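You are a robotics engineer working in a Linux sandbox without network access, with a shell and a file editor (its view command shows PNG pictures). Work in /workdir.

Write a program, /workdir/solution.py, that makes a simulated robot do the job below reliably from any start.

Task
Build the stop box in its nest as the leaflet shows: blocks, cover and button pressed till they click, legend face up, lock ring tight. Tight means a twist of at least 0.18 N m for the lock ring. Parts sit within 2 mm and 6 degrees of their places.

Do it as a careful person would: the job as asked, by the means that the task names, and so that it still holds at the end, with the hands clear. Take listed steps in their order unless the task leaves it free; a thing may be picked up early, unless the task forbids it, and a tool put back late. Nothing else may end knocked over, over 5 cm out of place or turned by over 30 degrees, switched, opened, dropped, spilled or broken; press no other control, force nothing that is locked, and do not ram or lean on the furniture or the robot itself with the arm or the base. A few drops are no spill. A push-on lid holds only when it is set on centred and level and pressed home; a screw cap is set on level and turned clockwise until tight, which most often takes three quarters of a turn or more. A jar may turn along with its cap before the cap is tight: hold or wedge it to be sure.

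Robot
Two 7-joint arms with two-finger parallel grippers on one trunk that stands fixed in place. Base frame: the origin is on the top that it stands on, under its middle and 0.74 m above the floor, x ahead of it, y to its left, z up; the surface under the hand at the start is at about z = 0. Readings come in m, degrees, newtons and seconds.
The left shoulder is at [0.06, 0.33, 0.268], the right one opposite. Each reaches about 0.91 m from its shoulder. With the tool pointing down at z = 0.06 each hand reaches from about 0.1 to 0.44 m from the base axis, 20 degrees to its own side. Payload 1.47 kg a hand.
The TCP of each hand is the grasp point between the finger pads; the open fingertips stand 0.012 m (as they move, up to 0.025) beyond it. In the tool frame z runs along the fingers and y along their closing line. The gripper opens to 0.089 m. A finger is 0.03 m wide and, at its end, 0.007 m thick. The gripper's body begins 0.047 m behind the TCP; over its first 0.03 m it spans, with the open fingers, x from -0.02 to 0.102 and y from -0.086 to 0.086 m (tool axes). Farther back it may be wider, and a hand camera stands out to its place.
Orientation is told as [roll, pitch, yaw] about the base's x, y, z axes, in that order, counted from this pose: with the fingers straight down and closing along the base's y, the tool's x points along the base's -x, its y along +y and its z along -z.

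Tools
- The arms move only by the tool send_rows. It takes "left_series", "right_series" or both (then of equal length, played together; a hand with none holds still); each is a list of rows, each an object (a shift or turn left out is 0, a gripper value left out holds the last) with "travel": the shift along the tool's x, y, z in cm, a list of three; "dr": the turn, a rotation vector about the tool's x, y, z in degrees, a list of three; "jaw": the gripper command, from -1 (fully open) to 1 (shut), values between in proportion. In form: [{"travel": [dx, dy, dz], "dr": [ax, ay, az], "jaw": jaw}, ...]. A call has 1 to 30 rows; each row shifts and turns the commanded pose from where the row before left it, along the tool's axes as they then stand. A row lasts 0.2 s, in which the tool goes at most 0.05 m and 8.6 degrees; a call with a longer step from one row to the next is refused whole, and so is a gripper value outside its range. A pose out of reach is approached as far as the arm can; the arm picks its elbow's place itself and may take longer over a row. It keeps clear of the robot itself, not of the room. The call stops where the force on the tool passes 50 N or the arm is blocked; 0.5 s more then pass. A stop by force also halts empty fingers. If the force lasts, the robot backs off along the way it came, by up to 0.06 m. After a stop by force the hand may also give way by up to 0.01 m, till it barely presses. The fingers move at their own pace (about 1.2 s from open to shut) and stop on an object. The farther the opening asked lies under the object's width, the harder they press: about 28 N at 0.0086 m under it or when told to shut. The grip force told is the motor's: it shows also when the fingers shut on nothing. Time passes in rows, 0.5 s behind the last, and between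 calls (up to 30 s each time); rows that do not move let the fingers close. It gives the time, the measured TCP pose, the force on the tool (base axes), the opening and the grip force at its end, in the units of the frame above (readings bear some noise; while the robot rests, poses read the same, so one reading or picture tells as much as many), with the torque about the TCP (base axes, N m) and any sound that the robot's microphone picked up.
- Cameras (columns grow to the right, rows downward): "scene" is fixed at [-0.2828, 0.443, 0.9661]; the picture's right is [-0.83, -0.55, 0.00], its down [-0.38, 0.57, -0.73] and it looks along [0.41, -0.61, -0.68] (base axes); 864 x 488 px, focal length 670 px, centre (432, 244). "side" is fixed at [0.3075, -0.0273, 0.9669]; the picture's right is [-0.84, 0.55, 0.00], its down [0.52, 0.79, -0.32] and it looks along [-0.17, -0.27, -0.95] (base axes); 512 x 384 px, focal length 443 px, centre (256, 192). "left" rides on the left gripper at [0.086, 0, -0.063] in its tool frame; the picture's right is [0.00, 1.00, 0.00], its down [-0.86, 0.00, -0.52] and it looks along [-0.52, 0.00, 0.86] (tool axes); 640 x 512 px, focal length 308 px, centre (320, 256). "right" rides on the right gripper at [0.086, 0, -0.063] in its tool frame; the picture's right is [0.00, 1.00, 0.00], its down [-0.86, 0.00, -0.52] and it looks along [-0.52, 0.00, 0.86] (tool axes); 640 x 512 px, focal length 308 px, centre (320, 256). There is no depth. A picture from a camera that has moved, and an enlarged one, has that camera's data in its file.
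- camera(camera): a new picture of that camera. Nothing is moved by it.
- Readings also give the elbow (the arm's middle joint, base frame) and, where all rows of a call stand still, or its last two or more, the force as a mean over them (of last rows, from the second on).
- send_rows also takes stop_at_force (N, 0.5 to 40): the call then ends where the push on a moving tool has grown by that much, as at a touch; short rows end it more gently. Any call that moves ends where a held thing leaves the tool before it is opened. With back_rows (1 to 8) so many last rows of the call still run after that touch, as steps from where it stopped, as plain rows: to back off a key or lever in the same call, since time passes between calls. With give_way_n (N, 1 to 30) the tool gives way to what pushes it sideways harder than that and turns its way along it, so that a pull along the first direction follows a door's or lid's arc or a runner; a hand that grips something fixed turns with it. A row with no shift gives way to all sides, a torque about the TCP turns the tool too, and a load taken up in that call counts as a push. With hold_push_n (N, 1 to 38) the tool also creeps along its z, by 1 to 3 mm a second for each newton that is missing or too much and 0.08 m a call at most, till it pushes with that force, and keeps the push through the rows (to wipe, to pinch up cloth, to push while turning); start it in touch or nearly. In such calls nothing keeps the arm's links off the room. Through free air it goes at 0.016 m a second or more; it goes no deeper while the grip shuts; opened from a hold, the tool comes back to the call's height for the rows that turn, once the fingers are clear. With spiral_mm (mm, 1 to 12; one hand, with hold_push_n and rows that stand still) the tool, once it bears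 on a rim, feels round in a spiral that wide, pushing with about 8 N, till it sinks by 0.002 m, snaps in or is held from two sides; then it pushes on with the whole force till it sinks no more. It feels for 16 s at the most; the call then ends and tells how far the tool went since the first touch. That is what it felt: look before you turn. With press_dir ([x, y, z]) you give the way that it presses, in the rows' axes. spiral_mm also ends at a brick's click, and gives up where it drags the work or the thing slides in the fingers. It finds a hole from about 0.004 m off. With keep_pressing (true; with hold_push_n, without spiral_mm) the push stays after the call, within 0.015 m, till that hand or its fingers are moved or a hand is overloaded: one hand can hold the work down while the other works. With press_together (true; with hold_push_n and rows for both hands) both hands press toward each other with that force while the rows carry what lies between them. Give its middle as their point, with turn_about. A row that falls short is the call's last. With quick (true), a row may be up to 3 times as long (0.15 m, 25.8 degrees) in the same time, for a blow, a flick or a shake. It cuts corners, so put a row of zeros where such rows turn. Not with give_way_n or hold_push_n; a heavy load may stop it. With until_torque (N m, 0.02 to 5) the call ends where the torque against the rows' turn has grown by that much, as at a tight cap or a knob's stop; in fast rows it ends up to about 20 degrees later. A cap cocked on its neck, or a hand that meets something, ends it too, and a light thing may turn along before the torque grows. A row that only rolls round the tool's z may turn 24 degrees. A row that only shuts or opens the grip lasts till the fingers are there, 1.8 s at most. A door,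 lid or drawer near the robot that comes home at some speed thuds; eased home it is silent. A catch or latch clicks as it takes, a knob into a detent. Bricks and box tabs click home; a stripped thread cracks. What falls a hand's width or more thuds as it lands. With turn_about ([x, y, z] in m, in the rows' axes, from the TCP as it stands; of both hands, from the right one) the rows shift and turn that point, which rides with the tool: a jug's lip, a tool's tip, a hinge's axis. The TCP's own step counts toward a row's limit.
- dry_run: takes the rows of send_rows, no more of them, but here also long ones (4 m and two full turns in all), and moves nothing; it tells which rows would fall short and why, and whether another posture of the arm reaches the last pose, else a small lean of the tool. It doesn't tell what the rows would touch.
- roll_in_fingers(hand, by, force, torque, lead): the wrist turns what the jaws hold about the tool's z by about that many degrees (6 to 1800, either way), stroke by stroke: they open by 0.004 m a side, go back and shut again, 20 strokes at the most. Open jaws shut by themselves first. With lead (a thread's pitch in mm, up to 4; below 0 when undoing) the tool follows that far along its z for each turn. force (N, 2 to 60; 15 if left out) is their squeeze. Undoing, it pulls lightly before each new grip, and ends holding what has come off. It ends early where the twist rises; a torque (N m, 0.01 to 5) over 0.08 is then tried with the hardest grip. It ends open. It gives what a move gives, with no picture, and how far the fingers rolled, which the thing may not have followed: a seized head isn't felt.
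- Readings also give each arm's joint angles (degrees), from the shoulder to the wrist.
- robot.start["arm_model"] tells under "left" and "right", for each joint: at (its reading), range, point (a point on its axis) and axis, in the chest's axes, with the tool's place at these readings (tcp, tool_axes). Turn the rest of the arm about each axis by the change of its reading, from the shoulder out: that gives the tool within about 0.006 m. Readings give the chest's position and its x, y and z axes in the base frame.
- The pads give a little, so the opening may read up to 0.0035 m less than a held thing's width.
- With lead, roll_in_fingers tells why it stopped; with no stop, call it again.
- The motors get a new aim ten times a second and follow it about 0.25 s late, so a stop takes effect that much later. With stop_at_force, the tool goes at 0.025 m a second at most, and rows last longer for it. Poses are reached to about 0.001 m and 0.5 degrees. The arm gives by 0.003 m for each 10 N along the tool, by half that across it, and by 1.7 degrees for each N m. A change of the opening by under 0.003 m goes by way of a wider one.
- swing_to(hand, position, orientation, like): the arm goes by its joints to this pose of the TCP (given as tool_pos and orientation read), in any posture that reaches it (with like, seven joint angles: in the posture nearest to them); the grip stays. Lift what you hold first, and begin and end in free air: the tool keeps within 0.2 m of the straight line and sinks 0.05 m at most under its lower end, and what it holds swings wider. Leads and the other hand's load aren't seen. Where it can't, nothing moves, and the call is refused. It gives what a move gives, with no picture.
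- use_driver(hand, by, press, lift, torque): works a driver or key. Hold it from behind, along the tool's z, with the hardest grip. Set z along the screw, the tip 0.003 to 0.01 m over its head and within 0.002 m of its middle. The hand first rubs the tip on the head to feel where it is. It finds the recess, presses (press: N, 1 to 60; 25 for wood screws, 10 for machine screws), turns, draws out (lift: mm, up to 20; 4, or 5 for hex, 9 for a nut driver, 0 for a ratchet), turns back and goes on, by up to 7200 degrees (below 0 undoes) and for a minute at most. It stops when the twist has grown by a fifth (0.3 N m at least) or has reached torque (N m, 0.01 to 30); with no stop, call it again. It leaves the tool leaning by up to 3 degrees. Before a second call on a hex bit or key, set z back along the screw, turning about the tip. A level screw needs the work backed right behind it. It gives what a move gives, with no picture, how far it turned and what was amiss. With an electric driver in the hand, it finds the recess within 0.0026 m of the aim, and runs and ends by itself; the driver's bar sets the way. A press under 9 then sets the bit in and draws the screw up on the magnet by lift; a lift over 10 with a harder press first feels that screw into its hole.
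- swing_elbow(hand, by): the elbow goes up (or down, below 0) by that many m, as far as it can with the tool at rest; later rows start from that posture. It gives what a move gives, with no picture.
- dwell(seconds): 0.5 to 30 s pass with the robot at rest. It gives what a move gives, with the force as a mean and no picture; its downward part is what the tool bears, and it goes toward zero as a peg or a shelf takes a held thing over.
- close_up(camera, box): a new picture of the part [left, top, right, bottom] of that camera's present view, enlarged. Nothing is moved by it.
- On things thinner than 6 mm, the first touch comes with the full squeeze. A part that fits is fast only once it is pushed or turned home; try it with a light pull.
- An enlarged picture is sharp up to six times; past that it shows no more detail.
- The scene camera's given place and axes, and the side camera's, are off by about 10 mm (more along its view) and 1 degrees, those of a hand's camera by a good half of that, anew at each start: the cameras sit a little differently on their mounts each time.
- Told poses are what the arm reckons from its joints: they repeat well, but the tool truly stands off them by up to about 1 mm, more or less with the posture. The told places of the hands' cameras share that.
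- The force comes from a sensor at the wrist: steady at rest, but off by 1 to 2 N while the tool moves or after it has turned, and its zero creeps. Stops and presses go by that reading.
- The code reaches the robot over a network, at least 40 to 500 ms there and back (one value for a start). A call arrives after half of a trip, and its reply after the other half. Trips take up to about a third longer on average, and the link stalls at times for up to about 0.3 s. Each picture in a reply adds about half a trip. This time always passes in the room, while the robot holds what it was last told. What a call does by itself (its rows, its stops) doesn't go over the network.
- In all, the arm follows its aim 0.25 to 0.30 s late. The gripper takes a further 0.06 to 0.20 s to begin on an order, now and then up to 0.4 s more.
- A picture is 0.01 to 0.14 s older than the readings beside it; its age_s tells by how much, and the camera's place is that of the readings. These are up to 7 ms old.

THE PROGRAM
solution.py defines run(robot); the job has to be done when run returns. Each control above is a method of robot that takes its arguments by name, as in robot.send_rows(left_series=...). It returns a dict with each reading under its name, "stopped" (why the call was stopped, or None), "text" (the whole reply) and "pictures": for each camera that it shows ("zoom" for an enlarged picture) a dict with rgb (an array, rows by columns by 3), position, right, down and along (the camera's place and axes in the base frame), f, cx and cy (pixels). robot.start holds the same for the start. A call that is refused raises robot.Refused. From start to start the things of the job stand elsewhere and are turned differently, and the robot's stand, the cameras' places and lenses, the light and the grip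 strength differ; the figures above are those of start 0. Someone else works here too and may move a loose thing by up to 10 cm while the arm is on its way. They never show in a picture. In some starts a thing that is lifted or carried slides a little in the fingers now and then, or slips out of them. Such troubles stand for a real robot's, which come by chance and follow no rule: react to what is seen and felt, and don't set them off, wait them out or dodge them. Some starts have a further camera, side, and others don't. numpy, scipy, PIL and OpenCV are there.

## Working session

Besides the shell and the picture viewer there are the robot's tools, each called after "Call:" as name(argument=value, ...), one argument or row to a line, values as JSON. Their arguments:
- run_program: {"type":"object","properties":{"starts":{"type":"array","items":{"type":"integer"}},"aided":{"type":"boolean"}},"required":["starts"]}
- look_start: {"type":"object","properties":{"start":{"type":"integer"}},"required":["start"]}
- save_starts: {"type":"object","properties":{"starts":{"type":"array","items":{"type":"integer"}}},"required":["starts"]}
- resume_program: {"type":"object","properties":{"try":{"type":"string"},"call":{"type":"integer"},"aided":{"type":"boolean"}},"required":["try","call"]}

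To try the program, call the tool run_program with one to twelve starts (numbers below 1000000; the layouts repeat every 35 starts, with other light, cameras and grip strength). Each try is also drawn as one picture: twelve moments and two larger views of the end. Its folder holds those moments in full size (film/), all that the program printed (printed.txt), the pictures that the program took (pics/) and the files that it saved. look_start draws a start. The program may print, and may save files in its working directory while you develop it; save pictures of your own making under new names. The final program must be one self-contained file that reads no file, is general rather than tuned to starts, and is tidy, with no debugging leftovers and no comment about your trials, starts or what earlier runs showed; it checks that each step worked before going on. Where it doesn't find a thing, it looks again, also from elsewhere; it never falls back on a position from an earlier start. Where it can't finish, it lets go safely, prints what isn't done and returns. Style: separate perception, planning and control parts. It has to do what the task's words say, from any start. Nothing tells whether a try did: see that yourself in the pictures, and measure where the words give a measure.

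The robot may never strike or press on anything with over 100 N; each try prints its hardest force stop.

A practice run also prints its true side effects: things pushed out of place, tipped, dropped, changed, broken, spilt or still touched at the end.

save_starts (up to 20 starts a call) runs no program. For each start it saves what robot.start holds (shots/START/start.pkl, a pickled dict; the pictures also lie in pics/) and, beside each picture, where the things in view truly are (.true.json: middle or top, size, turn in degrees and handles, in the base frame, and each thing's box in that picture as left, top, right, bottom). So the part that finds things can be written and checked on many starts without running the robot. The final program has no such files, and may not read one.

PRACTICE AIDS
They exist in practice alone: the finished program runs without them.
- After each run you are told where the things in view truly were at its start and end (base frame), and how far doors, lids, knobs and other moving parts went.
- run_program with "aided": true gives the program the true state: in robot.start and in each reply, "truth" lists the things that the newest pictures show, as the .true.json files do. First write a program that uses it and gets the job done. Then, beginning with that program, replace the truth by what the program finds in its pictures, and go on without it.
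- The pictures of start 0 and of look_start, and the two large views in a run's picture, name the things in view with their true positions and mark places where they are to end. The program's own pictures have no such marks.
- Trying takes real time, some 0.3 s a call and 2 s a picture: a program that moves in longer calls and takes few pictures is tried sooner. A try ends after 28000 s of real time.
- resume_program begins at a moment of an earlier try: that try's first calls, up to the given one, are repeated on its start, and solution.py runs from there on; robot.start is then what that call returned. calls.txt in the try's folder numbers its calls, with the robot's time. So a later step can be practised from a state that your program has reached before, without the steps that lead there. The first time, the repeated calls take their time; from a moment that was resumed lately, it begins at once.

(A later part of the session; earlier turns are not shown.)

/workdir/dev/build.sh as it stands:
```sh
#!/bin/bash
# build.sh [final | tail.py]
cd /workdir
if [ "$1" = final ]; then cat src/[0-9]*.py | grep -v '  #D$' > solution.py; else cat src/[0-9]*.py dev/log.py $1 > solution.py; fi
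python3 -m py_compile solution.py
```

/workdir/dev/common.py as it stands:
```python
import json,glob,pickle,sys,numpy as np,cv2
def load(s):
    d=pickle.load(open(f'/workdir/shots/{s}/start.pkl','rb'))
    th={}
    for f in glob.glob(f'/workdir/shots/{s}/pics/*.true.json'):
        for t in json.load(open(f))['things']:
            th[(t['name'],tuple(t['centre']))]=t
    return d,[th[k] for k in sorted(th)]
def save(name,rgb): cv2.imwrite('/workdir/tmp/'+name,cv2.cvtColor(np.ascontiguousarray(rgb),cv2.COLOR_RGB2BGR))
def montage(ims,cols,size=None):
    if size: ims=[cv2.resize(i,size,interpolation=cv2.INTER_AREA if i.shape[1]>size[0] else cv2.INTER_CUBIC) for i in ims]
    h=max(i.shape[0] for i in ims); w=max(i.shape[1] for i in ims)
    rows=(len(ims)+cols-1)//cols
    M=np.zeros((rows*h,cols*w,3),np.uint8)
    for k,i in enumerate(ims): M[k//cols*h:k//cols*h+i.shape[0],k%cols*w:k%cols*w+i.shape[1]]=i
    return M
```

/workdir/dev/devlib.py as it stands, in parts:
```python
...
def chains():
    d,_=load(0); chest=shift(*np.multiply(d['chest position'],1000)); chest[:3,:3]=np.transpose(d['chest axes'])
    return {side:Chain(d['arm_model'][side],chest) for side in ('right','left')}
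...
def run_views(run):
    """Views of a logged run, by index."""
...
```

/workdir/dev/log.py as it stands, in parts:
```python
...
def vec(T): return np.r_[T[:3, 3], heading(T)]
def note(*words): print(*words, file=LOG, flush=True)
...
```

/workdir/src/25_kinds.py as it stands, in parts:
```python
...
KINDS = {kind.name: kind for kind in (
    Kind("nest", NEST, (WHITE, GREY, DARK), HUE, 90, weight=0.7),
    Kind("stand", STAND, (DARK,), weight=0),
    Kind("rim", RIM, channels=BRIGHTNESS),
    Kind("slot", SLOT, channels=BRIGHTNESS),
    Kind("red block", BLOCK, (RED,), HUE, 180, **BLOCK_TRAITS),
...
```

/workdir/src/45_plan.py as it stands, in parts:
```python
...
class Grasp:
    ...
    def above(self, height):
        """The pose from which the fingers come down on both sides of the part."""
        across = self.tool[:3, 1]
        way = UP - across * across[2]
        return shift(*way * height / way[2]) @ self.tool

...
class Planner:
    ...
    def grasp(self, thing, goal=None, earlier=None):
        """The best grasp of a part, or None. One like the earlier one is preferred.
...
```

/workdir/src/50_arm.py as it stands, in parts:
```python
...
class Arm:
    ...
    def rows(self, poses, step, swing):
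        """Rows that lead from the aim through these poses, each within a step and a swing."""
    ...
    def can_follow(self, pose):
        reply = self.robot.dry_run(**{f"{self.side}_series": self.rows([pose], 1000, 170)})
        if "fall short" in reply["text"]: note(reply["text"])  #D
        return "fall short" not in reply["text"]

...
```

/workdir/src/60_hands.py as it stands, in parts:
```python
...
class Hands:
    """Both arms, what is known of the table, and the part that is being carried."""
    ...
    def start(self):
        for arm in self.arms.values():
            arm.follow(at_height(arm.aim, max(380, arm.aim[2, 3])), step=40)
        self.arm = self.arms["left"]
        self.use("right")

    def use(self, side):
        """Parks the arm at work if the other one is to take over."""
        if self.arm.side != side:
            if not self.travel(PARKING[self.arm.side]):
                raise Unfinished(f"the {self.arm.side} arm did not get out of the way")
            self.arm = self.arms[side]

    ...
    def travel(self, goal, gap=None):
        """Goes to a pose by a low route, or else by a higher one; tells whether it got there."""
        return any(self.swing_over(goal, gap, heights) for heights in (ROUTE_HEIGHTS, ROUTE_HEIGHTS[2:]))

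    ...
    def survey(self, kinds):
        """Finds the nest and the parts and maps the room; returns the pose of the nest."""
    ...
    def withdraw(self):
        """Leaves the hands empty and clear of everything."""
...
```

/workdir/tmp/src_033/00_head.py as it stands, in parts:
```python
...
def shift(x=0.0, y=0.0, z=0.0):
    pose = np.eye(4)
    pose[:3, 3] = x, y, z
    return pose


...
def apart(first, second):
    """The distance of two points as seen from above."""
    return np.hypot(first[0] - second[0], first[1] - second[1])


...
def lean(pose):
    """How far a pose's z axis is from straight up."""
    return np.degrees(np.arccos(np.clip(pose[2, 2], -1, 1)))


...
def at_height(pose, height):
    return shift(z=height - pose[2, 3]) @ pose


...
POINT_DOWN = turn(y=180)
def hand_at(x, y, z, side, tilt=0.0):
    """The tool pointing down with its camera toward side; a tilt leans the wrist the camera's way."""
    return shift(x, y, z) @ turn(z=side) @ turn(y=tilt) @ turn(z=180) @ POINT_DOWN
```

```bash
cd /workdir; cat src/25_kinds.py; grep -n "RING" -A6 src/10_shapes.py | head -40; cat dev/mv.py; grep -n "^view\|locate\|truth ring\|^STEP\|marks" runs/035_start86/log.txt | sed -n '/STEP ring/,$p' | head -60
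```

```text
# ======================================================================================
# The things of the job
# ======================================================================================

@dataclass
class Grip:
    """How a part is held to fit it: where the fingertips go and to which side the camera stands, in its frame."""
    tips: tuple
    side: float
    width: float

    @property
    def tool(self):
        return hand_at(*self.tips, self.side) @ shift(z=-fingertip(self.width))


@dataclass
class Faces:
    """Two opposite faces by which a part can be moved. Their frame lies midway, with y from one to the other."""
    frame: np.ndarray
    width: float
    size: tuple

    @cached_property
    def points(self):
        x, z = np.mgrid[-0.45:0.45:7j, -0.45:0.45:7j].reshape(2, -1)
        return moved(self.frame, np.c_[x * self.size[0], 0 * x, z * self.size[1]])


def diameters(height, width, size):
    return [Faces(shift(z=height) @ turn(z=angle), width, size) for angle in range(0, 180, 15)]


@dataclass(eq=False)
class Kind:
    """A kind of thing: how it looks and how it is held."""
    name: str
    solid: Solid
    colours: tuple = ()  # the main one first
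    channels: np.ndarray = None
    period: int = 0  # the least turn about its z axis that leaves its shape the same; 0 for a round one
    grips: tuple = ()
    faces: tuple = ()
    flip: np.ndarray = None  # a half turn that leaves its outline about the same
    rolls: tuple = (np.eye(4),)  # other turns that hardly change its outline
    marks: tuple = ()  # points that look dark and tell its sides apart, the ways they face, and the marks' width
    lettered: bool = False
    thin: bool = False
    steady: float = 6  # the lean from which it safely settles upright
    supports: tuple = (0,)  # the heights at which it may be laid out
    weight: float = 0.1  # N

    def period_at(self, pose):
        """The least turn on the table that leaves it the same as it lies."""
        return self.period if abs(pose[2, 2]) > 0.999 else 360

    def alike(self, pose):
        """The poses in which it fills the same space."""
        return [pose @ turn(z=angle) for angle in range(0, 360, self.period or 15)]

    def turn_between(self, first, second):
        """The angle between two poses, leaving out turns that do not change its outline."""
        return min(angle_between(first, pose) for side in (second, second @ self.flip) for pose in self.alike(side))


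@dataclass(eq=False)
class Thing:
    kind: Kind
    pose: np.ndarray
    exact: bool = False  # whether the pose was measured from several sides

    @property
    def middle(self):
        return moved(self.pose, self.kind.solid.middle)

    @property
    def cloud(self):
        return moved(self.pose, self.kind.solid.cloud)


def flip_at(height):
    return shift(z=2 * height) @ turn(x=180)


def spots(xs, ys, z, facing=UP):
    points = np.array([(x, y, z) for x in xs for y in ys], float)
    return points, np.tile(facing, (len(points), 1))


def round_spots(radius, height):
    points = lathe((radius, height), sides=16)
    return points, points * (1, 1, 0) / radius + (0, 0, 0.3)


def marks(width, *groups):
    return *(np.vstack(column) for column in zip(*groups)), width


BLOCK_TRAITS = dict(
    grips=[Grip((7, 0, 31), 0, 34)],
    faces=[Faces(shift(z=20), 34, (12, 40)), Faces(shift(z=20) @ turn(z=90), 12, (34, 40))],
    flip=flip_at(20.2),
    marks=marks(0, spots((-1, 1), (-2, 2), 44), *(spots([2.5 * way], (-2, 0, 2), 42, (way, 0, 0)) for way in (1, -1)),
                *(spots((-1.2, 0, 1.2), [4 * way], 42, (0, way, 0)) for way in (1, -1))))
KINDS = {kind.name: kind for kind in (
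    Kind("nest", NEST, (WHITE, GREY, DARK), HUE, 90, weight=0.7),
    Kind("stand", STAND, (DARK,), weight=0),
    Kind("rim", RIM, channels=BRIGHTNESS),
    Kind("slot", SLOT, channels=BRIGHTNESS),
    Kind("red block", BLOCK, (RED,), HUE, 180, **BLOCK_TRAITS),
    Kind("green block", BLOCK, (GREEN,), HUE, 180, **BLOCK_TRAITS),
    Kind("gland", GLAND, (DARK, GREY, SHADE), BRIGHTNESS, 360,
         grips=[Grip((8.5, 0, 10.5), side, 26.2) for side in (180, 0)],
         faces=[Faces(shift(z=10.3), 26, (9, 20)), Faces(shift(8, 0, 10.3) @ turn(x=90), 20.5, (25, 11)),
                Faces(shift(12.2, 0, 10.1) @ turn(z=90), 33.8, (7, 7))],
         rolls=[shift(z=10.25) @ turn(x=angle) @ shift(z=-10.25) for angle in range(0, 180, 15)],
         flip=flip_at(10.25), marks=marks(1.5, spots((-1.9, 1.9), range(-8, 9, 2), 0, (0, 0, -1)))),
    Kind("cover", COVER, (YELLOW,), HUE, 90, weight=0.55,
         grips=[Grip((0, 0, 14), 0, 68)], faces=[Faces(shift(z=20) @ turn(z=angle), 68, (40, 26)) for angle in (0, 90)],
         flip=flip_at(19.3), marks=marks(0, round_spots(11.1, 41))),
    Kind("legend", LEGEND, (YELLOW,), HUE, 0,
         grips=[Grip((0, 0, -1.5), 0, 58)], faces=diameters(1.5, 58, (6, 3)), flip=flip_at(1.45), supports=(16, 0),
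         lettered=True, thin=True, steady=78,
         marks=marks(1.5, spots(range(-15, 16, 2), (20.5, 22), 2.9), spots(range(-9, 10, 2), (-21.5, -18.5), 2.9))),
    Kind("ring", RING, (DARK, GREY, SHADE), BRIGHTNESS, 0,
         grips=[Grip((0, 0, 3), 0, 32.8)], faces=diameters(5, 32.8, (5, 10)), flip=flip_at(5)),
    Kind("button", BUTTON, (RED,), HUE, 0,
         grips=[Grip((0, 0, 10), 0, 39.6)], faces=diameters(17, 39.6, (5, 9)),
         flip=flip_at(17.5), marks=marks(11, spots((-2, 2), (-2, 2), 0, (0, 0, -1)))))}


121:RING = Solid([lathe((16.1, 0), (16.1, 10))], marks=[(circle(12.4, 10), UP), (circle(12.4, 0), (0, 0, -1))],
122-             bore=(circle(10, 0), circle(10, 10)), creases=True)
123-BUTTON = Solid([lathe((20.2, 12.5), (20.2, 21.5), (15, 26.5), (8, 27.7), (2, 28), sides=64),
124-                lathe((10.4, 0), (10.4, 12.5), sides=32)])
125-WALLS = [moved(turn(z=angle), box((31, 34.5), (-34.5, 34.5), (6, 36))) for angle in (0, 90, 180, 270)]
126-NEST = Solid([box((-55.35, 55.35), (-55.35, 55.35), (0, 6))],
127-             blanks=[*WALLS, box((-40, 40), (-40, 40), (6, 16))], spacing=3)
from devlib import *
# mv.py run:i run:j ... : show views from several runs
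ims=[]
for a in sys.argv[1:]:
    run,i=a.split(':'); r,s=run.split('/'); V,get=run_views(f'{r}_start{s}'); v=get(int(i))
    im=draw(v,[(KINDS[n].solid,T) for n,T in v.info.get('items',[])]).copy(); cv2.putText(im,a,(5,20),0,.7,(255,255,255),2); ims.append(im)
save('o.png',montage(ims,3 if len(ims)!=4 else 2,(560,448) if len(ims)>2 else None))
281:STEP ring
287:view 35
290:truth ring err [-0.1  -0.72  0.  ] yaw -45.0 tilt 0 lean 0.0 [0.0, 0.01]
306:view 36
308:view 37
310:view 38
324:   marks -0.03 lean 108
325:   marks 0.04 lean 68
333:   marks 0.10 lean 0
334:   marks -0.10 lean 180
335:locate ring 0.77 flat 0.18 [ 281.04 -114.85   54.94] lean 67.5 0.0
337:view 39
339:view 40
343:view 41
347:view 42
351:view 43
358:   marks 0.10 lean 1
359:   marks -0.10 lean 179
365:   marks 0.10 lean 0
366:   marks -0.10 lean 180
367:locate ring 1.61 flat 1.59 [ 328.04 -201.44    4.71] lean 0.5 0.0
368:truth ring err [-0.97 -0.42 -0.  ] yaw 147.2 tilt 180 lean 0.0 [0.0, 0.01]
376:view 44
379:truth ring err [-0.16 -0.54 -0.  ] yaw 147.2 tilt 180 lean 0.0 [0.0, 0.01]
390:view 45
391:view 46
394:truth ring err [-1.53  0.66  0.  ] yaw 147.8 tilt 180 lean 0.1 [0.098, 0.108]
402:view 47
403:truth ring err [-2.14 -0.67  3.  ] yaw -137.1 tilt 165 lean 0.0 [0.066, 0.086]
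409:view 48
411:   marks 0.28 lean 0
```

```bash
cd /workdir/dev; cat > /tmp/v.py <<'E'
from devlib import *
V,get=run_views('035_start86')
ims=[]
for i in (35,44,41,42,45,47):
    v=get(i); ims.append(cv2.resize(np.ascontiguousarray(v.rgb if hasattr(v,'rgb') else v.smooth).astype(np.uint8),(640,512)))
save('o.png',montage(ims,3,(600,480)))
E
PYTHONPATH=.:$PYTHONPATH python3 /tmp/v.py; cat devlib.py | head -50
```

```text
import glob
from common import *
np.set_printoptions(precision=2,suppress=True,linewidth=170)
for _f in sorted(glob.glob('/workdir/src/[0-9]*.py')): exec(compile(open(_f).read(),_f,'exec'))
def pic_tool(p):
    T=np.eye(4); u,_,vt=np.linalg.svd(np.column_stack([p['right'],p['down'],p['along']])); T[:3,:3]=u@vt; T[:3,3]=np.array(p['position'])*1000
    return T@inverse(CAMERA_MOUNT)
def draw(v,items,flip=True):
    im=np.ascontiguousarray(v.rgb.copy())
    for solid,pose,*scr in items:
        e=v.edges(solid,pose,*scr)
        for u,o in zip(e.pixels,e.outline): cv2.circle(im,tuple(np.round(u*16).astype(int)),14,(255,0,255) if o else (0,255,255),-1,cv2.LINE_AA,4)
    return im[::-1,::-1] if flip else im
class Cam(Camera):
    def __init__(s,m=None): Camera.__init__(s); s.mount=CAMERA_MOUNT if m is None else m
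def LV(run,name,cam):
    d=pickle.load(open(f'/workdir/runs/{run}/{name}.pkl','rb')); return View(d,d['tool'],d['gap'],cam)
def things(run): return pickle.load(open(f'/workdir/runs/{run}/things.pkl','rb'))
def vec(T): return np.r_[T[:3,3],turn_between(np.eye(4),T)]
import os
RUN={int(p.split('start')[-1]):os.path.basename(p) for p in sorted(glob.glob('/workdir/runs/02[1-4]_start*'))}
def has(run,n): return os.path.exists(f'/workdir/runs/{run}/{n}.pkl')
def tpose(t): return shift(t['centre'][0]*1000,t['centre'][1]*1000,0)@turn(z=t['yaw'])
BUNDLE=pickle.load(open('/workdir/dev/bundle.pkl','rb'))
def truecam(s):
    c=Cam(CAMERA_MOUNT@motion(BUNDLE[s][:6])); c.learn_colours([LV(RUN[s],n,c) for n in ('s2','s3','s5')]); return c
def true_parts(s):
    out=[]
    for t in things(RUN[s]):
        n=t['name']
        for key,name,solid in (('red contact','red block',BLOCK),('green contact','green block',BLOCK),('gland','gland',GLAND),('box cover','cover',COVER),('legend','legend',LEGEND),('lock ring','ring',RING),('mushroom','button',BUTTON),('box base','nest',NEST)):
            if key in n:
                T=tpose(t)
                if name=='gland': T=T@shift(-12,0,0)
                if name=='legend': T[2,3]=16
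                if name=='cover': T[2,3]=0
                if not any(o[0]==name and distance(o[2],T)<8 for o in out): out.append((name,solid,T))
    return out
PAL=np.array([(150,200,170),(255,0,0),(0,120,0),(255,220,0),(60,60,200),(255,255,255),(30,70,70),(150,100,60),(0,0,0),(120,0,120)],np.uint8)
def crop(v,pt,half=45,size=200,labels=True,items=()):
    c=v.project(np.array(pt,float)); o=c-half; k=size/(2*half)
    M=np.array([[k,0,-k*o[0]],[0,k,-k*o[1]]])
    im=cv2.warpAffine(v.rgb,M,(size,size),flags=cv2.INTER_CUBIC)
    for S,T in items:
        for u in v.edges(S,T).pixels: cv2.circle(im,tuple(np.round((u-o)*k*16).astype(int)),12,(255,0,255),-1,cv2.LINE_AA,4)
    if not labels: return im[::-1,::-1]
    return np.vstack([im[::-1,::-1],cv2.warpAffine(PAL[v.colours],M,(size,size),flags=cv2.INTER_NEAREST)[::-1,::-1]])
def chains():
    d,_=load(0); chest=shift(*np.multiply(d['chest position'],1000)); chest[:3,:3]=np.transpose(d['chest axes'])
    return {side:Chain(d['arm_model'][side],chest) for side in ('right','left')}
```

View /workdir/tmp/o.png

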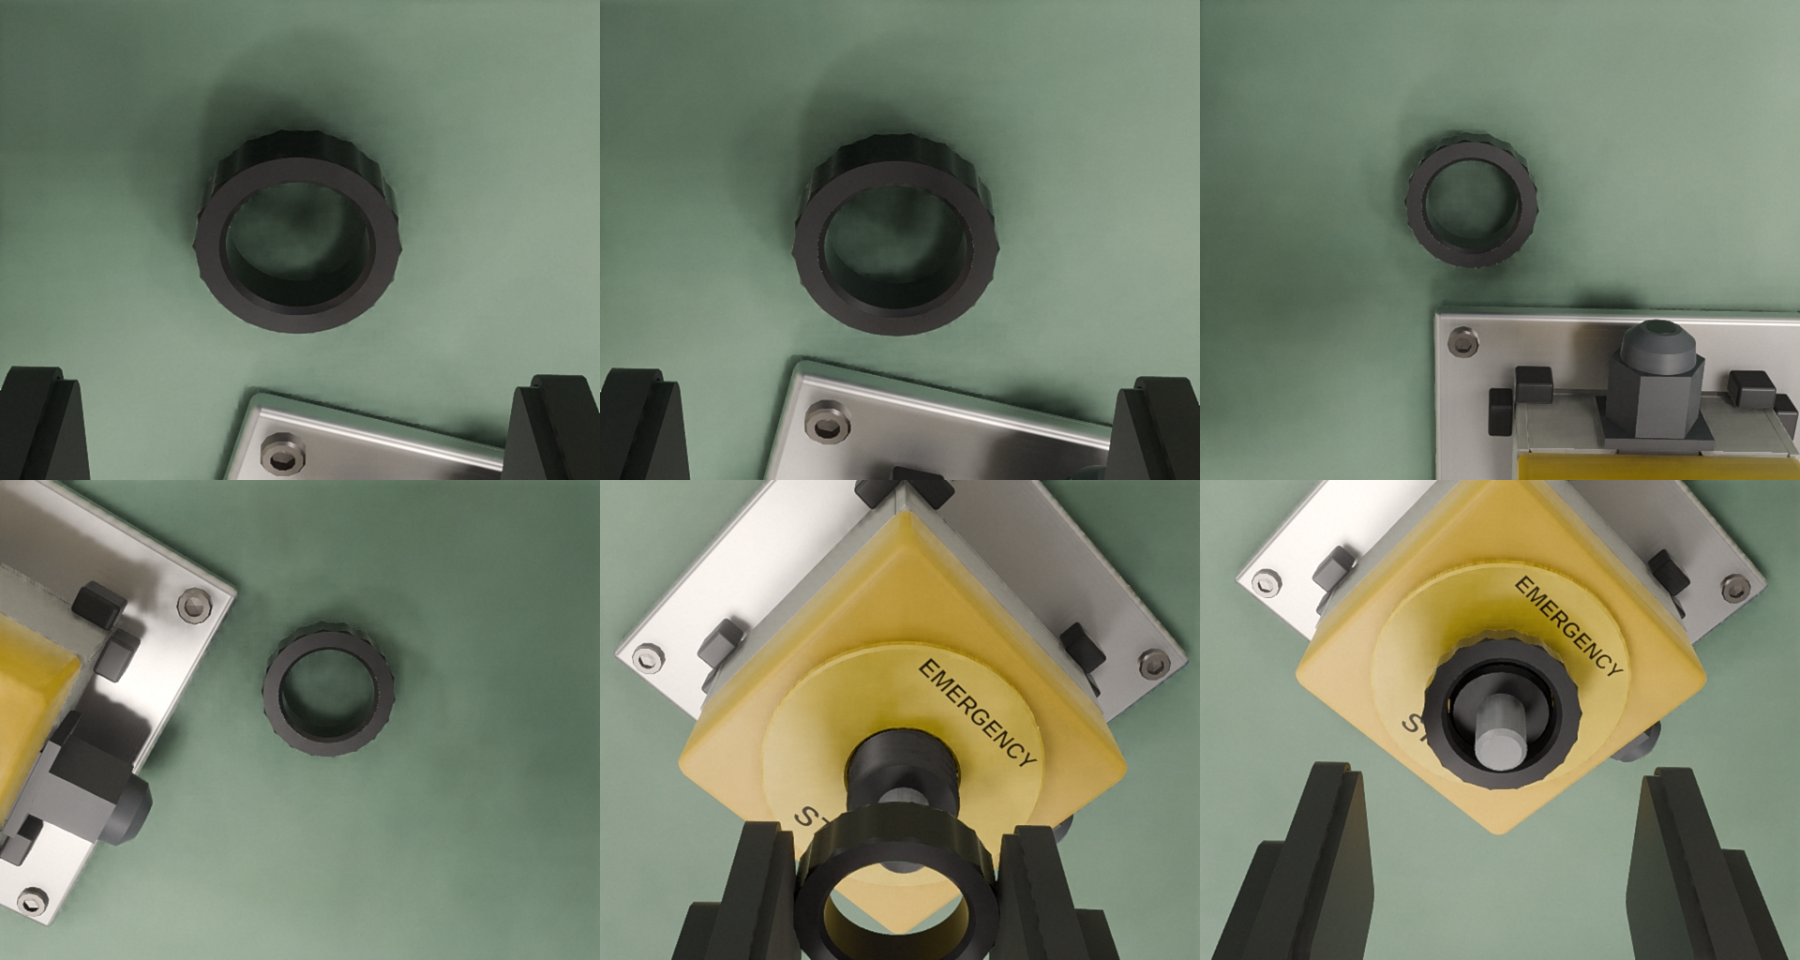

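```bash
cd /workdir; cat dev/t_flip.py; echo; cat dev/t_fault.py; grep -h -A12 "^insert" runs/03[45]_*/log.txt | grep "truth ring" | cut -c1-120; grep -n "" runs/035_start86/calls.txt | sed -n '255,290p' | cut -c1-150
```

```text
def run(robot):
    try: _flip(robot)
    except Exception: note(traceback.format_exc()); raise

def _flip(robot):
    hands = Hands(robot); hands.start()
    names = ["red block", "green block", "red block", "gland", "cover", "legend", "ring", "button"]
    nest = hands.survey([KINDS[n] for n in names]); P = hands.planner; arm = hands.arm; kind = KINDS["legend"]
    rng = np.random.default_rng(int(arm.camera.mount[0, 3] * 1e5))
    hands.pick_up(next(t for t in P.loose if t.kind is kind)); hands.put_aside()
    spot = P.loose.pop(0).pose
    def truth():
        arm.look(); return next((t for t in arm.readings["truth"] if "legend" in t["name"]), None)
    pose = spot
    for trial in range(18):
        mode = ("plain", "touch", "plainhigh", "tilt20", "touch", "tilt30")[trial % 6]
        side = arm.chain.bearing(pose) + rng.uniform(-90, 90)
        tilt = int(mode[4:]) if mode.startswith("tilt") else 0
        if not hands.travel(hand_at(*pose[:2, 3], 90, side), 74): note("no way"); continue
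        t = truth()
        if t is None: note("LOST"); break
        rough = shift(*np.multiply(t["centre"][:2], 1000))
        if distance(rough, pose) > 10: hands.travel(hand_at(*rough[:2, 3], 90, side), 74)
        pose = measure_on_table(arm.look(rough[:3, 3], 50), Thing(kind, rough))
        if pose is None: note("not measured"); pose = rough
        tool = hand_at(*pose[:2, 3], 0, side, tilt) @ shift(z=-fingertip(58))
        if tilt:
            corner = moved(tool, (14.5, 0, fingertip(58)))
            tool = shift(*(pose[:3, 3] - corner) + 1.2 * turn(z=side)[:3, 0]) @ tool
        if mode.startswith("plain"):
            tool = shift(z=0.5 if mode == "plain" else 2.0) @ tool
            arm.follow(shift(z=40) @ tool); arm.follow(tool, step=5, stop_at_force=5)
        else:
            arm.follow(shift(z=40) @ tool, gap=64); arm.follow(shift(z=5) @ tool, step=10)
            arm.follow(shift(z=-5) @ tool, step=1, stop_at_force=2)
        z0 = arm.pose[2, 3] - tool[2, 3]
        arm.set_gap(48)
        gap, force, z1, tq = arm.gap, arm.reading("contact_force"), arm.pose[2, 3] - tool[2, 3], arm.reading("torque")
        here = arm.pose
        arm.follow(shift(z=40) @ arm.aim, step=15)
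        note("RESULT", mode, "z %.1f %.1f gap %.1f -> %.1f" % (z0, z1, gap, arm.gap), force, np.round(np.array(tq) @ here[:3, :3], 2), "err", (pose - rough)[:2, 3])
        if arm.gap > 55:
            if tilt:
                t = truth(); note("   in hand", t and (t["centre"], t["tilt"]))
            back = shift(*(spot - pose)[:2, 3].clip(-8, 8)) @ here
            arm.follow(shift(z=6) @ back, step=10); arm.follow(shift(z=1.5) @ back, step=2, stop_at_force=2)
            pose = shift(*(spot - pose)[:2, 3].clip(-8, 8)) @ pose
        arm.set_gap(74); arm.follow(shift(z=50) @ arm.aim, step=15)
    hands.withdraw()



# Practice only: makes carried parts fall, to exercise the recovery.
_Hands = Hands
class Hands(_Hands):
    def survey(self, kinds):
        nest = _Hands.survey(self, kinds)
        self.rng = np.random.default_rng(int(self.arm.camera.mount[0, 3] * 1e5) + FAULT_SEED)
        names = FAULT_KINDS or list(self.rng.choice(["red block", "green block", "gland", "cover", "legend", "ring", "button"], FAULT_COUNT, replace=False))
        self.faults = {n: int(self.rng.choice(FAULT_WHEN)) for n in names}
        note("FAULTS", self.faults)
        return nest
    def check_load(self):
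        load, arm = self.load, self.arm
        if load and load.grasp.final and load.kind.name in self.faults:
            self.faults[load.kind.name] -= 1
            if self.faults[load.kind.name] <= 0:
                del self.faults[load.kind.name]
                note("FAULT", load.kind.name, vec(arm.pose))
                high = arm.pose[2, 3] > 140
                way = self.rng.uniform(-24, 24, 2) * high
                rows = arm.rows([shift(*way, 3) @ arm.aim @ turn(*self.rng.uniform(-1, 1, 3) * (14, 14, 20) * high)], 8, 5)
                rows[0]["jaw"] = arm.jaw(load.width + 6)
                arm.play(rows); arm.set_gap(load.width + 6); arm.follow(shift(z=0 if high else 40) @ arm.aim); arm.set_gap(0)
        _Hands.check_load(self)
truth ring err [0.09 0.11 0.  ] yaw 158.0 tilt 0 lean 0.0 [0.074, 0.084]
truth ring err [0.51 0.48 0.  ] yaw -115.1 tilt 0 lean 0.0 [0.074, 0.084]
truth ring err [0.2  0.59 0.  ] yaw -71.1 tilt 0 lean 0.0 [0.074, 0.084]
truth ring err [-0.01 -0.71  0.  ] yaw 179.1 tilt 0 lean 0.0 [0.074, 0.084]
truth ring err [0.3  0.09 0.  ] yaw -128.9 tilt 0 lean 0.0 [0.074, 0.084]
truth ring err [0.23 0.46 0.  ] yaw 146.2 tilt 0 lean 0.0 [0.074, 0.084]
truth ring err [-0.39  0.89  0.  ] yaw 90.1 tilt 0 lean 0.0 [0.074, 0.084]
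truth ring err [-0.24 -0.21  0.  ] yaw -32.0 tilt 0 lean 0.0 [0.074, 0.084]
truth ring err [1.24 0.2  0.  ] yaw -12.9 tilt 0 lean 0.0 [0.074, 0.084]
truth ring err [0.19 0.12 0.  ] yaw 98.2 tilt 0 lean 0.0 [0.074, 0.084]
truth ring err [0.26 1.   0.  ] yaw 105.0 tilt 0 lean 0.0 [0.074, 0.084]
truth ring err [ 0.62 -0.05  0.  ] yaw -123.9 tilt 0 lean 0.0 [0.074, 0.084]
truth ring err [-0.4  -0.08  0.  ] yaw -25.0 tilt 0 lean 0.0 [0.074, 0.084]
truth ring err [0.14 0.1  0.  ] yaw 158.2 tilt 0 lean 0.0 [0.074, 0.084]
truth ring err [-0.  -0.7  0. ] yaw -123.9 tilt 0 lean 0.0 [0.074, 0.084]
truth ring err [0.2  0.05 0.  ] yaw 98.1 tilt 0 lean 0.0 [0.074, 0.084]
truth ring err [-0.48 -0.52  0.  ] yaw 107.7 tilt 0 lean 0.0 [0.074, 0.084]
truth ring err [-2.14 -0.67  3.  ] yaw -137.1 tilt 165 lean 0.0 [0.066, 0.086]
truth ring err [ 0.33 -0.06  0.  ] yaw -115.0 tilt 0 lean 0.0 [0.074, 0.084]
truth ring err [0.2  0.49 0.  ] yaw -71.0 tilt 0 lean 0.0 [0.074, 0.084]
truth ring err [0.16 0.11 0.  ] yaw 46.0 tilt 0 lean 0.0 [0.074, 0.084]
255:255 362.5 s swing_to
256:256 362.6 s dry_run
257:257 364.8 s send_rows
258:258 364.9 s dry_run
259:259 364.9 s close_up
260:260 366.9 s dwell
261:261 367.7 s send_rows
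262:262 370.5 s send_rows
263:263 371.9 s send_rows
264:264 373.1 s send_rows
265:265 374.5 s send_rows
266:266 375.8 s send_rows
267:267 378.6 s swing_to
268:268 378.7 s dry_run
269:269 379.5 s send_rows
270:270 380.7 s send_rows
271:271 380.8 s close_up
272:272 380.9 s close_up
273:273 382.6 s dwell
274:274 383.4 s send_rows
275:275 386.8 s send_rows
276:276 388.4 s send_rows
277:277 389.6 s send_rows
278:278 389.6 s close_up
279:279 390.5 s send_rows
280:280 391.9 s send_rows
281:281 392.8 s swing_to
282:282 392.9 s dry_run
283:283 393.7 s send_rows
284:284 393.8 s close_up
285:285 394.8 s send_rows
286:286 396.0 s send_rows
287:287 398.9 s swing_to
288:288 399.0 s dry_run
289:289 399.8 s send_rows
290:290 401.4 s send_rows
```

```bash
cd /workdir/dev; cat > /tmp/tail.py <<'E'


def run(robot):
    hands = Hands.__new__(Hands)
    readings = dict(robot.start)
    import pickle as pk
    print(list(robot.start.keys()))
    def tr():
        r = robot.camera(camera="right")
        d = {t["name"]: t for t in r["truth"]}
        for n in ("lock ring", "stop box cover"):
            if n in d: print(n, d[n]["centre"], d[n]["tilt"], d[n]["foot_top_z"], d[n]["yaw"])
        return d
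    def pose_of(r):
        pose = shift(*np.multiply(r["right_tool_pos"], 1000))
        pose[:3, :3] = Rotation.from_euler("xyz", r["right_orientation"], degrees=True).as_matrix()
        return pose @ POINT_DOWN
    R = pose_of(robot.start)[:3, :3]
    def go(v, n=1, **o):
        r = robot.send_rows(right_series=[{"travel": (R.T @ np.array(v) / 10 / n).tolist()}] * n, **o)
        print(v, r["right_tool_pos"], r["right_contact_force"], r["stopped"]); return r
    go([0, 0, -15], 5)
    for _ in range(2):
        d = tr(); e = (np.array(d["stop box cover"]["centre"]) - d["lock ring"]["centre"]) * 1000
        go([e[0], e[1], 0])
    tr()
    go([0, 0, -14], 14, stop_at_force=3); tr()
    robot.send_rows(right_series=[{"jaw": 0.0}]); go([0, 0, 35], 3); tr()
E
./build.sh /tmp/tail.py
```

```text
(no output)
```

Call:
resume_program(
  try="035_start86",
  call=274,
  aided=true,
)

```text
start 86: the program ran to its end; ended at 393 s after 11 calls; force stops 0; side effects: none; picture: runs/036_start86/film.png
truly, at the start (base frame, m): cable gland middle [0.383, -0.066, 0.01], turned -30.0 degrees; legend plate middle [0.308, 0.19, 0.018], turned -90.0 degrees; stop box cover middle [0.252, -0.291, 0.031], turned 65.0 degrees; lock ring middle [0.341, -0.206, 0.005], turned 45.0 degrees; mushroom button middle [0.062, -0.2, 0.014], turned 73.0 degrees; red contact block middle [0.385, 0.186, 0.022], turned -125.0 degrees; green contact block middle [0.376, -0.12, 0.022], turned -111.0 degrees; red contact block middle [0.235, -0.006, 0.022], turned 37.0 degrees; safety goggles middle [0.468, -0.63, 0.257], turned -80.0 degrees; leaflet middle [0.563, -0.093, 0.133], turned -93.0 degrees; top tool cabinet drawer middle [0.366, -0.78, 0.123],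 slid to 0.0 (shut 0.0, open 0.375); stop box base middle [0.283, -0.115, 0.021], turned -90.0 degrees; second tool cabinet drawer middle [0.366, -0.78, 0.015], slid to 0.0 (shut 0.0, open 0.375)
truly, at the end (base frame, m): cable gland middle [0.283, -0.16, 0.025], turned -90.0 degrees; legend plate middle [0.283, -0.115, 0.064], turned -90.0 degrees; stop box cover middle [0.283, -0.115, 0.06], turned 90.0 degrees; lock ring middle [0.283, -0.115, 0.07], turned 47.0 degrees; mushroom button middle [0.062, -0.2, 0.014], turned 73.0 degrees; red contact block middle [0.283, -0.099, 0.032], turned 90.0 degrees; green contact block middle [0.283, -0.115, 0.032], turned 90.0 degrees; red contact block middle [0.283, -0.131, 0.032], turned -90.0 degrees; stop box base middle [0.283, -0.115, 0.021], turned -90.0 degrees; leaflet middle [0.563, -0.093, 0.133], turned -93.0 degrees; leaflet middle [0.572, 0.545, 0.133], turned -90.0 degrees; worn brake disc middle [0.233, 0.34, 0.008], turned -80.0 degrees
truly, parts that move: top tool cabinet drawer slides from 0 (shut) to 375 (open) mm: 0 at the start, 0 to 0 on the way, 0 at the end; second tool cabinet drawer slides from 0 (shut) to 375 (open) mm: 0 at the start, 0 to 0 on the way, 0 at the end
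['stopped', 'text', 't', 'left_tool_pos', 'left_orientation', 'left_contact_force', 'left_torque', 'left_finger_gap', 'left_grip_force', 'left_joint angles', 'left_elbow', 'right_tool_pos', 'right_orientation', 'right_contact_force', 'right_torque', 'right_finger_gap', 'right_grip_force', 'right_joint angles', 'right_elbow', "right joints allow a turn about the tool's z of", 'chest position', 'chest axes', 'truth', 'pictures', 'arm_model']
[0, 0, -15] [0.2829, -0.1151, 0.1097] [-0.3, -0.1, 0.1] None
lock ring [0.284, -0.114, 0.088] 180 [0.083, 0.093] 47.0
stop box cover [0.283, -0.115, 0.06] 0 [0.029, 0.09] 90.0
[np.float64(-1.0000000000000009), np.float64(-1.0000000000000009), 0] [0.2814, -0.116, 0.1095] [-0.1, -0.3, -0.2] None
lock ring [0.282, -0.115, 0.088] 180 [0.083, 0.093] 47.0
stop box cover [0.283, -0.115, 0.06] 0 [0.029, 0.09] 90.0
[np.float64(1.0000000000000009), np.float64(0.0), 0] [0.2825, -0.1162, 0.1096] [0.1, 0.1, 0.0] None
lock ring [0.283, -0.115, 0.088] 180 [0.083, 0.093] 47.0
stop box cover [0.283, -0.115, 0.06] 0 [0.029, 0.09] 90.0
[0, 0, -14] [0.2824, -0.1163, 0.1009] [-0.4, -0.2, 0.6] stopped in row 11 (right hand): the force on the tool changed by as much as was asked; the commanded pose now lies on the row's line, as far along as the tool got
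lock ring [0.283, -0.115, 0.079] 180 [0.074, 0.085] 47.0
stop box cover [0.283, -0.115, 0.06] 0 [0.029, 0.09] 90.0
[0, 0, 35] [0.2821, -0.1168, 0.1365] [0.1, -0.2, -0.1] None
lock ring [0.283, -0.115, 0.07] 180 [0.065, 0.075] 47.0
stop box cover [0.283, -0.115, 0.06] 0 [0.029, 0.09] 90.0
```

```bash
cd /workdir/dev; cat > t_oracle.py <<'E'


def run(robot):
    try: _oracle(robot)
    except Exception: note(traceback.format_exc()); raise

def _oracle(robot):
    hands = Hands(robot); hands.start()
    names = ["red block", "green block", "red block", "gland", "cover", "legend", "ring", "button"]
    nest = hands.survey([KINDS[n] for n in names]); P = hands.planner
    feet = [c.foot for c in P.chains.values()] + [np.zeros(2)]
    things = sorted(P.loose, key=lambda t: min(apart(t.middle, f) for f in feet))[:2]
    for thing, count in zip(things, (26, 8)):
        for i in range(count):
            g = P.grasp(thing)
            if g is None: break
            P.failed.append(g); P.failed.append(g)
            arm = hands.arms[g.side]
            try: hands.use(g.side)
            except Unfinished: note("cannot switch"); continue
            hands.travel(hand_at(330, -250 if g.side == "right" else 250, 300, 0), g.opening)
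            texts = []
            for pose in (g.tool, g.above(55), at_height(g.tool, 150)):
                t0 = time.time()
                r = robot.dry_run(**{f"{g.side}_series": arm.rows([pose], 1000, 170)})
                texts.append("%.1fs %s" % (time.time() - t0, r["text"].replace("\n", " | ")[:330]))
            there = hands.travel(g.above(55), g.opening)
            ok = there and arm.can_follow(g.tool)
            note("ORACLE", thing.kind.name, g.side, vec(g.tool), "tilt %.0f" % (180 - lean(g.tool)), g.width, "there", there, "ok", ok)
            for t in texts: note("   O>", t)
    hands.withdraw()
E
./build.sh t_oracle.py 2>&1; ./build.sh /workdir/dev/t_oracle.py
```

```text
cat: t_oracle.py: No such file or directory
```

Call:
run_program(
  starts=[81,97,31,84],
  aided=true,
)

```text
start 81: the program ran to its end; ended at 555 s after 441 calls; force stops 0; side effects: none; picture: runs/037_start81/film.png
truly, at the start (base frame, m): cable gland middle [0.278, -0.118, 0.01], turned -114.0 degrees; legend plate middle [0.358, -0.06, 0.018], turned -90.0 degrees; stop box cover middle [0.359, -0.233, 0.031], turned -4.0 degrees; lock ring middle [0.435, -0.208, 0.005], turned 72.0 degrees; mushroom button middle [0.442, -0.31, 0.014], turned 18.0 degrees; red contact block middle [0.236, -0.253, 0.022], turned 140.0 degrees; green contact block middle [0.193, -0.485, 0.022], turned -104.0 degrees; red contact block middle [0.164, -0.34, 0.022], turned 5.0 degrees; worn brake disc middle [0.283, 0.09, 0.008], turned -80.0 degrees; joint cover middle [0.323, 0.225, 0.083], turned -90.0 degrees; leaflet middle [0.61, -0.322, 0.133], turned -92.0 degrees; safety goggles middle [0.518, -0.88, 0.257], turned -80.0 degrees; stop box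 base middle [0.333, -0.365, 0.021], turned -90.0 degrees; leaflet middle [0.622, 0.295, 0.133], turned -90.0 degrees
truly, at the end (base frame, m): cable gland middle [0.278, -0.118, 0.01], turned -114.0 degrees; legend plate middle [0.358, -0.06, 0.018], turned -90.0 degrees; stop box cover middle [0.359, -0.233, 0.031], turned -4.0 degrees; lock ring middle [0.435, -0.208, 0.005], turned 72.0 degrees; mushroom button middle [0.442, -0.31, 0.014], turned 18.0 degrees; red contact block middle [0.236, -0.253, 0.022], turned 140.0 degrees; green contact block middle [0.193, -0.485, 0.022], turned -104.0 degrees; red contact block middle [0.164, -0.34, 0.022], turned 5.0 degrees; stop box base middle [0.333, -0.365, 0.021], turned -90.0 degrees; leaflet middle [0.61, -0.322, 0.133], turned -92.0 degrees; joint cover middle [0.323, 0.225, 0.083], turned -90.0 degrees; worn brake disc middle [0.283, 0.09, 0.008], turned -80.0 degrees

start 97: the program ran to its end; ended at 568 s after 352 calls; force stops 0; side effects: none; picture: runs/037_start97/film.png
truly, at the start (base frame, m): cable gland middle [0.352, -0.132, 0.01], turned 5.0 degrees; legend plate middle [0.258, 0.14, 0.018], turned -90.0 degrees; stop box cover middle [0.084, -0.166, 0.031], turned -146.0 degrees; lock ring middle [0.342, -0.207, 0.005], turned -93.0 degrees; mushroom button middle [0.28, -0.065, 0.014], turned -7.0 degrees; red contact block middle [0.342, -0.063, 0.022], turned 30.0 degrees; green contact block middle [0.103, 0.005, 0.022], turned 18.0 degrees; red contact block middle [-0.019, 0.169, 0.022], turned -12.0 degrees; safety goggles middle [0.418, -0.68, 0.257], turned -80.0 degrees; leaflet middle [0.523, -0.019, 0.133], turned -93.0 degrees; stop box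 base middle [0.233, -0.165, 0.021], turned -90.0 degrees; top tool cabinet drawer middle [0.316, -0.83, 0.123], slid to 0.0 (shut 0.0, open 0.375)
truly, at the end (base frame, m): cable gland middle [0.352, -0.132, 0.01], turned 5.0 degrees; legend plate middle [0.258, 0.14, 0.018], turned -90.0 degrees; stop box cover middle [0.084, -0.166, 0.031], turned -146.0 degrees; lock ring middle [0.342, -0.207, 0.005], turned -93.0 degrees; mushroom button middle [0.28, -0.065, 0.014], turned -7.0 degrees; red contact block middle [0.342, -0.063, 0.022], turned 30.0 degrees; green contact block middle [0.103, 0.005, 0.022], turned 18.0 degrees; red contact block middle [-0.019, 0.169, 0.022], turned -12.0 degrees; stop box base middle [0.233, -0.165, 0.021], turned -90.0 degrees; joint cover middle [0.223, 0.425, 0.083], turned -90.0 degrees; leaflet middle [0.522, 0.495, 0.133], turned -90.0 degrees
truly, parts that move: top tool cabinet drawer slides from 0 (shut) to 375 (open) mm: 0 at the start, 0 to 0 on the way, 0 at the end

start 31: the program ran to its end; ended at 658 s after 457 calls; force stops 0; side effects: none; picture: runs/037_start31/film.png
truly, at the start (base frame, m): cable gland middle [0.175, -0.001, 0.01], turned 119.0 degrees; legend plate middle [0.258, 0.14, 0.018], turned -90.0 degrees; stop box cover middle [0.096, -0.211, 0.031], turned -41.0 degrees; lock ring middle [0.198, -0.063, 0.005], turned 64.0 degrees; mushroom button middle [0.187, -0.354, 0.014], turned 144.0 degrees; red contact block middle [0.248, 0.213, 0.022], turned 0.0 degrees; green contact block middle [0.054, 0.136, 0.022], turned 77.0 degrees; red contact block middle [0.275, -0.089, 0.022], turned -30.0 degrees; safety goggles middle [0.418, -0.68, 0.257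], turned -80.0 degrees; leaflet middle [0.489, -0.091, 0.133], turned -98.0 degrees; stop box base middle [0.233, -0.165, 0.021], turned -90.0 degrees; top tool cabinet drawer middle [0.316, -0.83, 0.123], slid to 0.0 (shut 0.0, open 0.375); second tool cabinet drawer middle [0.316, -0.83, 0.015], slid to 0.0 (shut 0.0, open 0.375)
truly, at the end (base frame, m): cable gland middle [0.175, -0.001, 0.01], turned 119.0 degrees; legend plate middle [0.258, 0.14, 0.018], turned -90.0 degrees; stop box cover middle [0.096, -0.211, 0.031], turned -41.0 degrees; lock ring middle [0.198, -0.063, 0.005], turned 64.0 degrees; mushroom button middle [0.138, -0.402, 0.014], turned 142.0 degrees; red contact block middle [0.248, 0.213, 0.022], turned 0.0 degrees; green contact block middle [0.054, 0.136, 0.022], turned 77.0 degrees; red contact block middle [0.275, -0.089, 0.022], turned -30.0 degrees; stop box base middle [0.233, -0.165, 0.021], turned -90.0 degrees; leaflet middle [0.522, 0.495, 0.133], turned -90.0 degrees; safety goggles middle [0.418, -0.68, 0.257], turned -80.0 degrees; leaflet middle [0.489, -0.091, 0.133], turned -98.0 degrees
truly, parts that move: top tool cabinet drawer slides from 0 (shut) to 375 (open) mm: 0 at the start, 0 to 0 on the way, 0 at the end; second tool cabinet drawer slides from 0 (shut) to 375 (open) mm: 0 at the start, 0 to 0 on the way, 0 at the end

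start 84: the program ran to its end; ended at 506 s after 384 calls; force stops 0; side effects: none; picture: runs/037_start84/film.png
truly, at the start (base frame, m): cable gland middle [0.288, 0.205, 0.01], turned 169.0 degrees; legend plate middle [0.258, 0.14, 0.018], turned -90.0 degrees; stop box cover middle [0.188, -0.303, 0.031], turned -10.0 degrees; lock ring middle [0.331, -0.261, 0.005], turned -158.0 degrees; mushroom button middle [0.125, -0.051, 0.014], turned 151.0 degrees; red contact block middle [0.103, 0.107, 0.022], turned 16.0 degrees; green contact block middle [0.083, -0.172, 0.022], turned 64.0 degrees; red contact block middle [0.203, -0.017, 0.022], turned 132.0 degrees; safety goggles middle [0.418, -0.68, 0.257], turned -80.0 degrees; leaflet middle [0.509, -0.184, 0.133], turned -88.0 degrees; top tool cabinet drawer middle [0.316, -0.83, 0.123], slid to 0.0 (shut 0.0, open 0.375); stop box base middle [0.233, -0.165, 0.021], turned -90.0 degrees; second tool cabinet drawer middle [0.316, -0.83, 0.015], slid to 0.0 (shut 0.0, open 0.375)
truly, at the end (base frame, m): cable gland middle [0.288, 0.205, 0.01], turned 169.0 degrees; legend plate middle [0.258, 0.14, 0.018], turned -90.0 degrees; stop box cover middle [0.188, -0.303, 0.031], turned -10.0 degrees; lock ring middle [0.331, -0.261, 0.005], turned -158.0 degrees; mushroom button middle [0.125, -0.051, 0.014], turned 151.0 degrees; red contact block middle [0.103, 0.107, 0.022], turned 16.0 degrees; green contact block middle [0.083, -0.172, 0.022], turned 64.0 degrees; red contact block middle [0.203, -0.017, 0.022], turned 132.0 degrees; stop box base middle [0.233, -0.165, 0.021], turned -90.0 degrees; joint cover middle [0.223, 0.425, 0.083], turned -90.0 degrees; leaflet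 middle [0.522, 0.495, 0.133], turned -90.0 degrees; worn brake disc middle [0.183, 0.29, 0.008], turned -80.0 degrees; leaflet middle [0.509, -0.184, 0.133], turned -88.0 degrees
truly, parts that move: top tool cabinet drawer slides from 0 (shut) to 375 (open) mm: 0 at the start, 0 to 0 on the way, 0 at the end; second tool cabinet drawer slides from 0 (shut) to 375 (open) mm: 0 at the start, 0 to 0 on the way, 0 at the end
```

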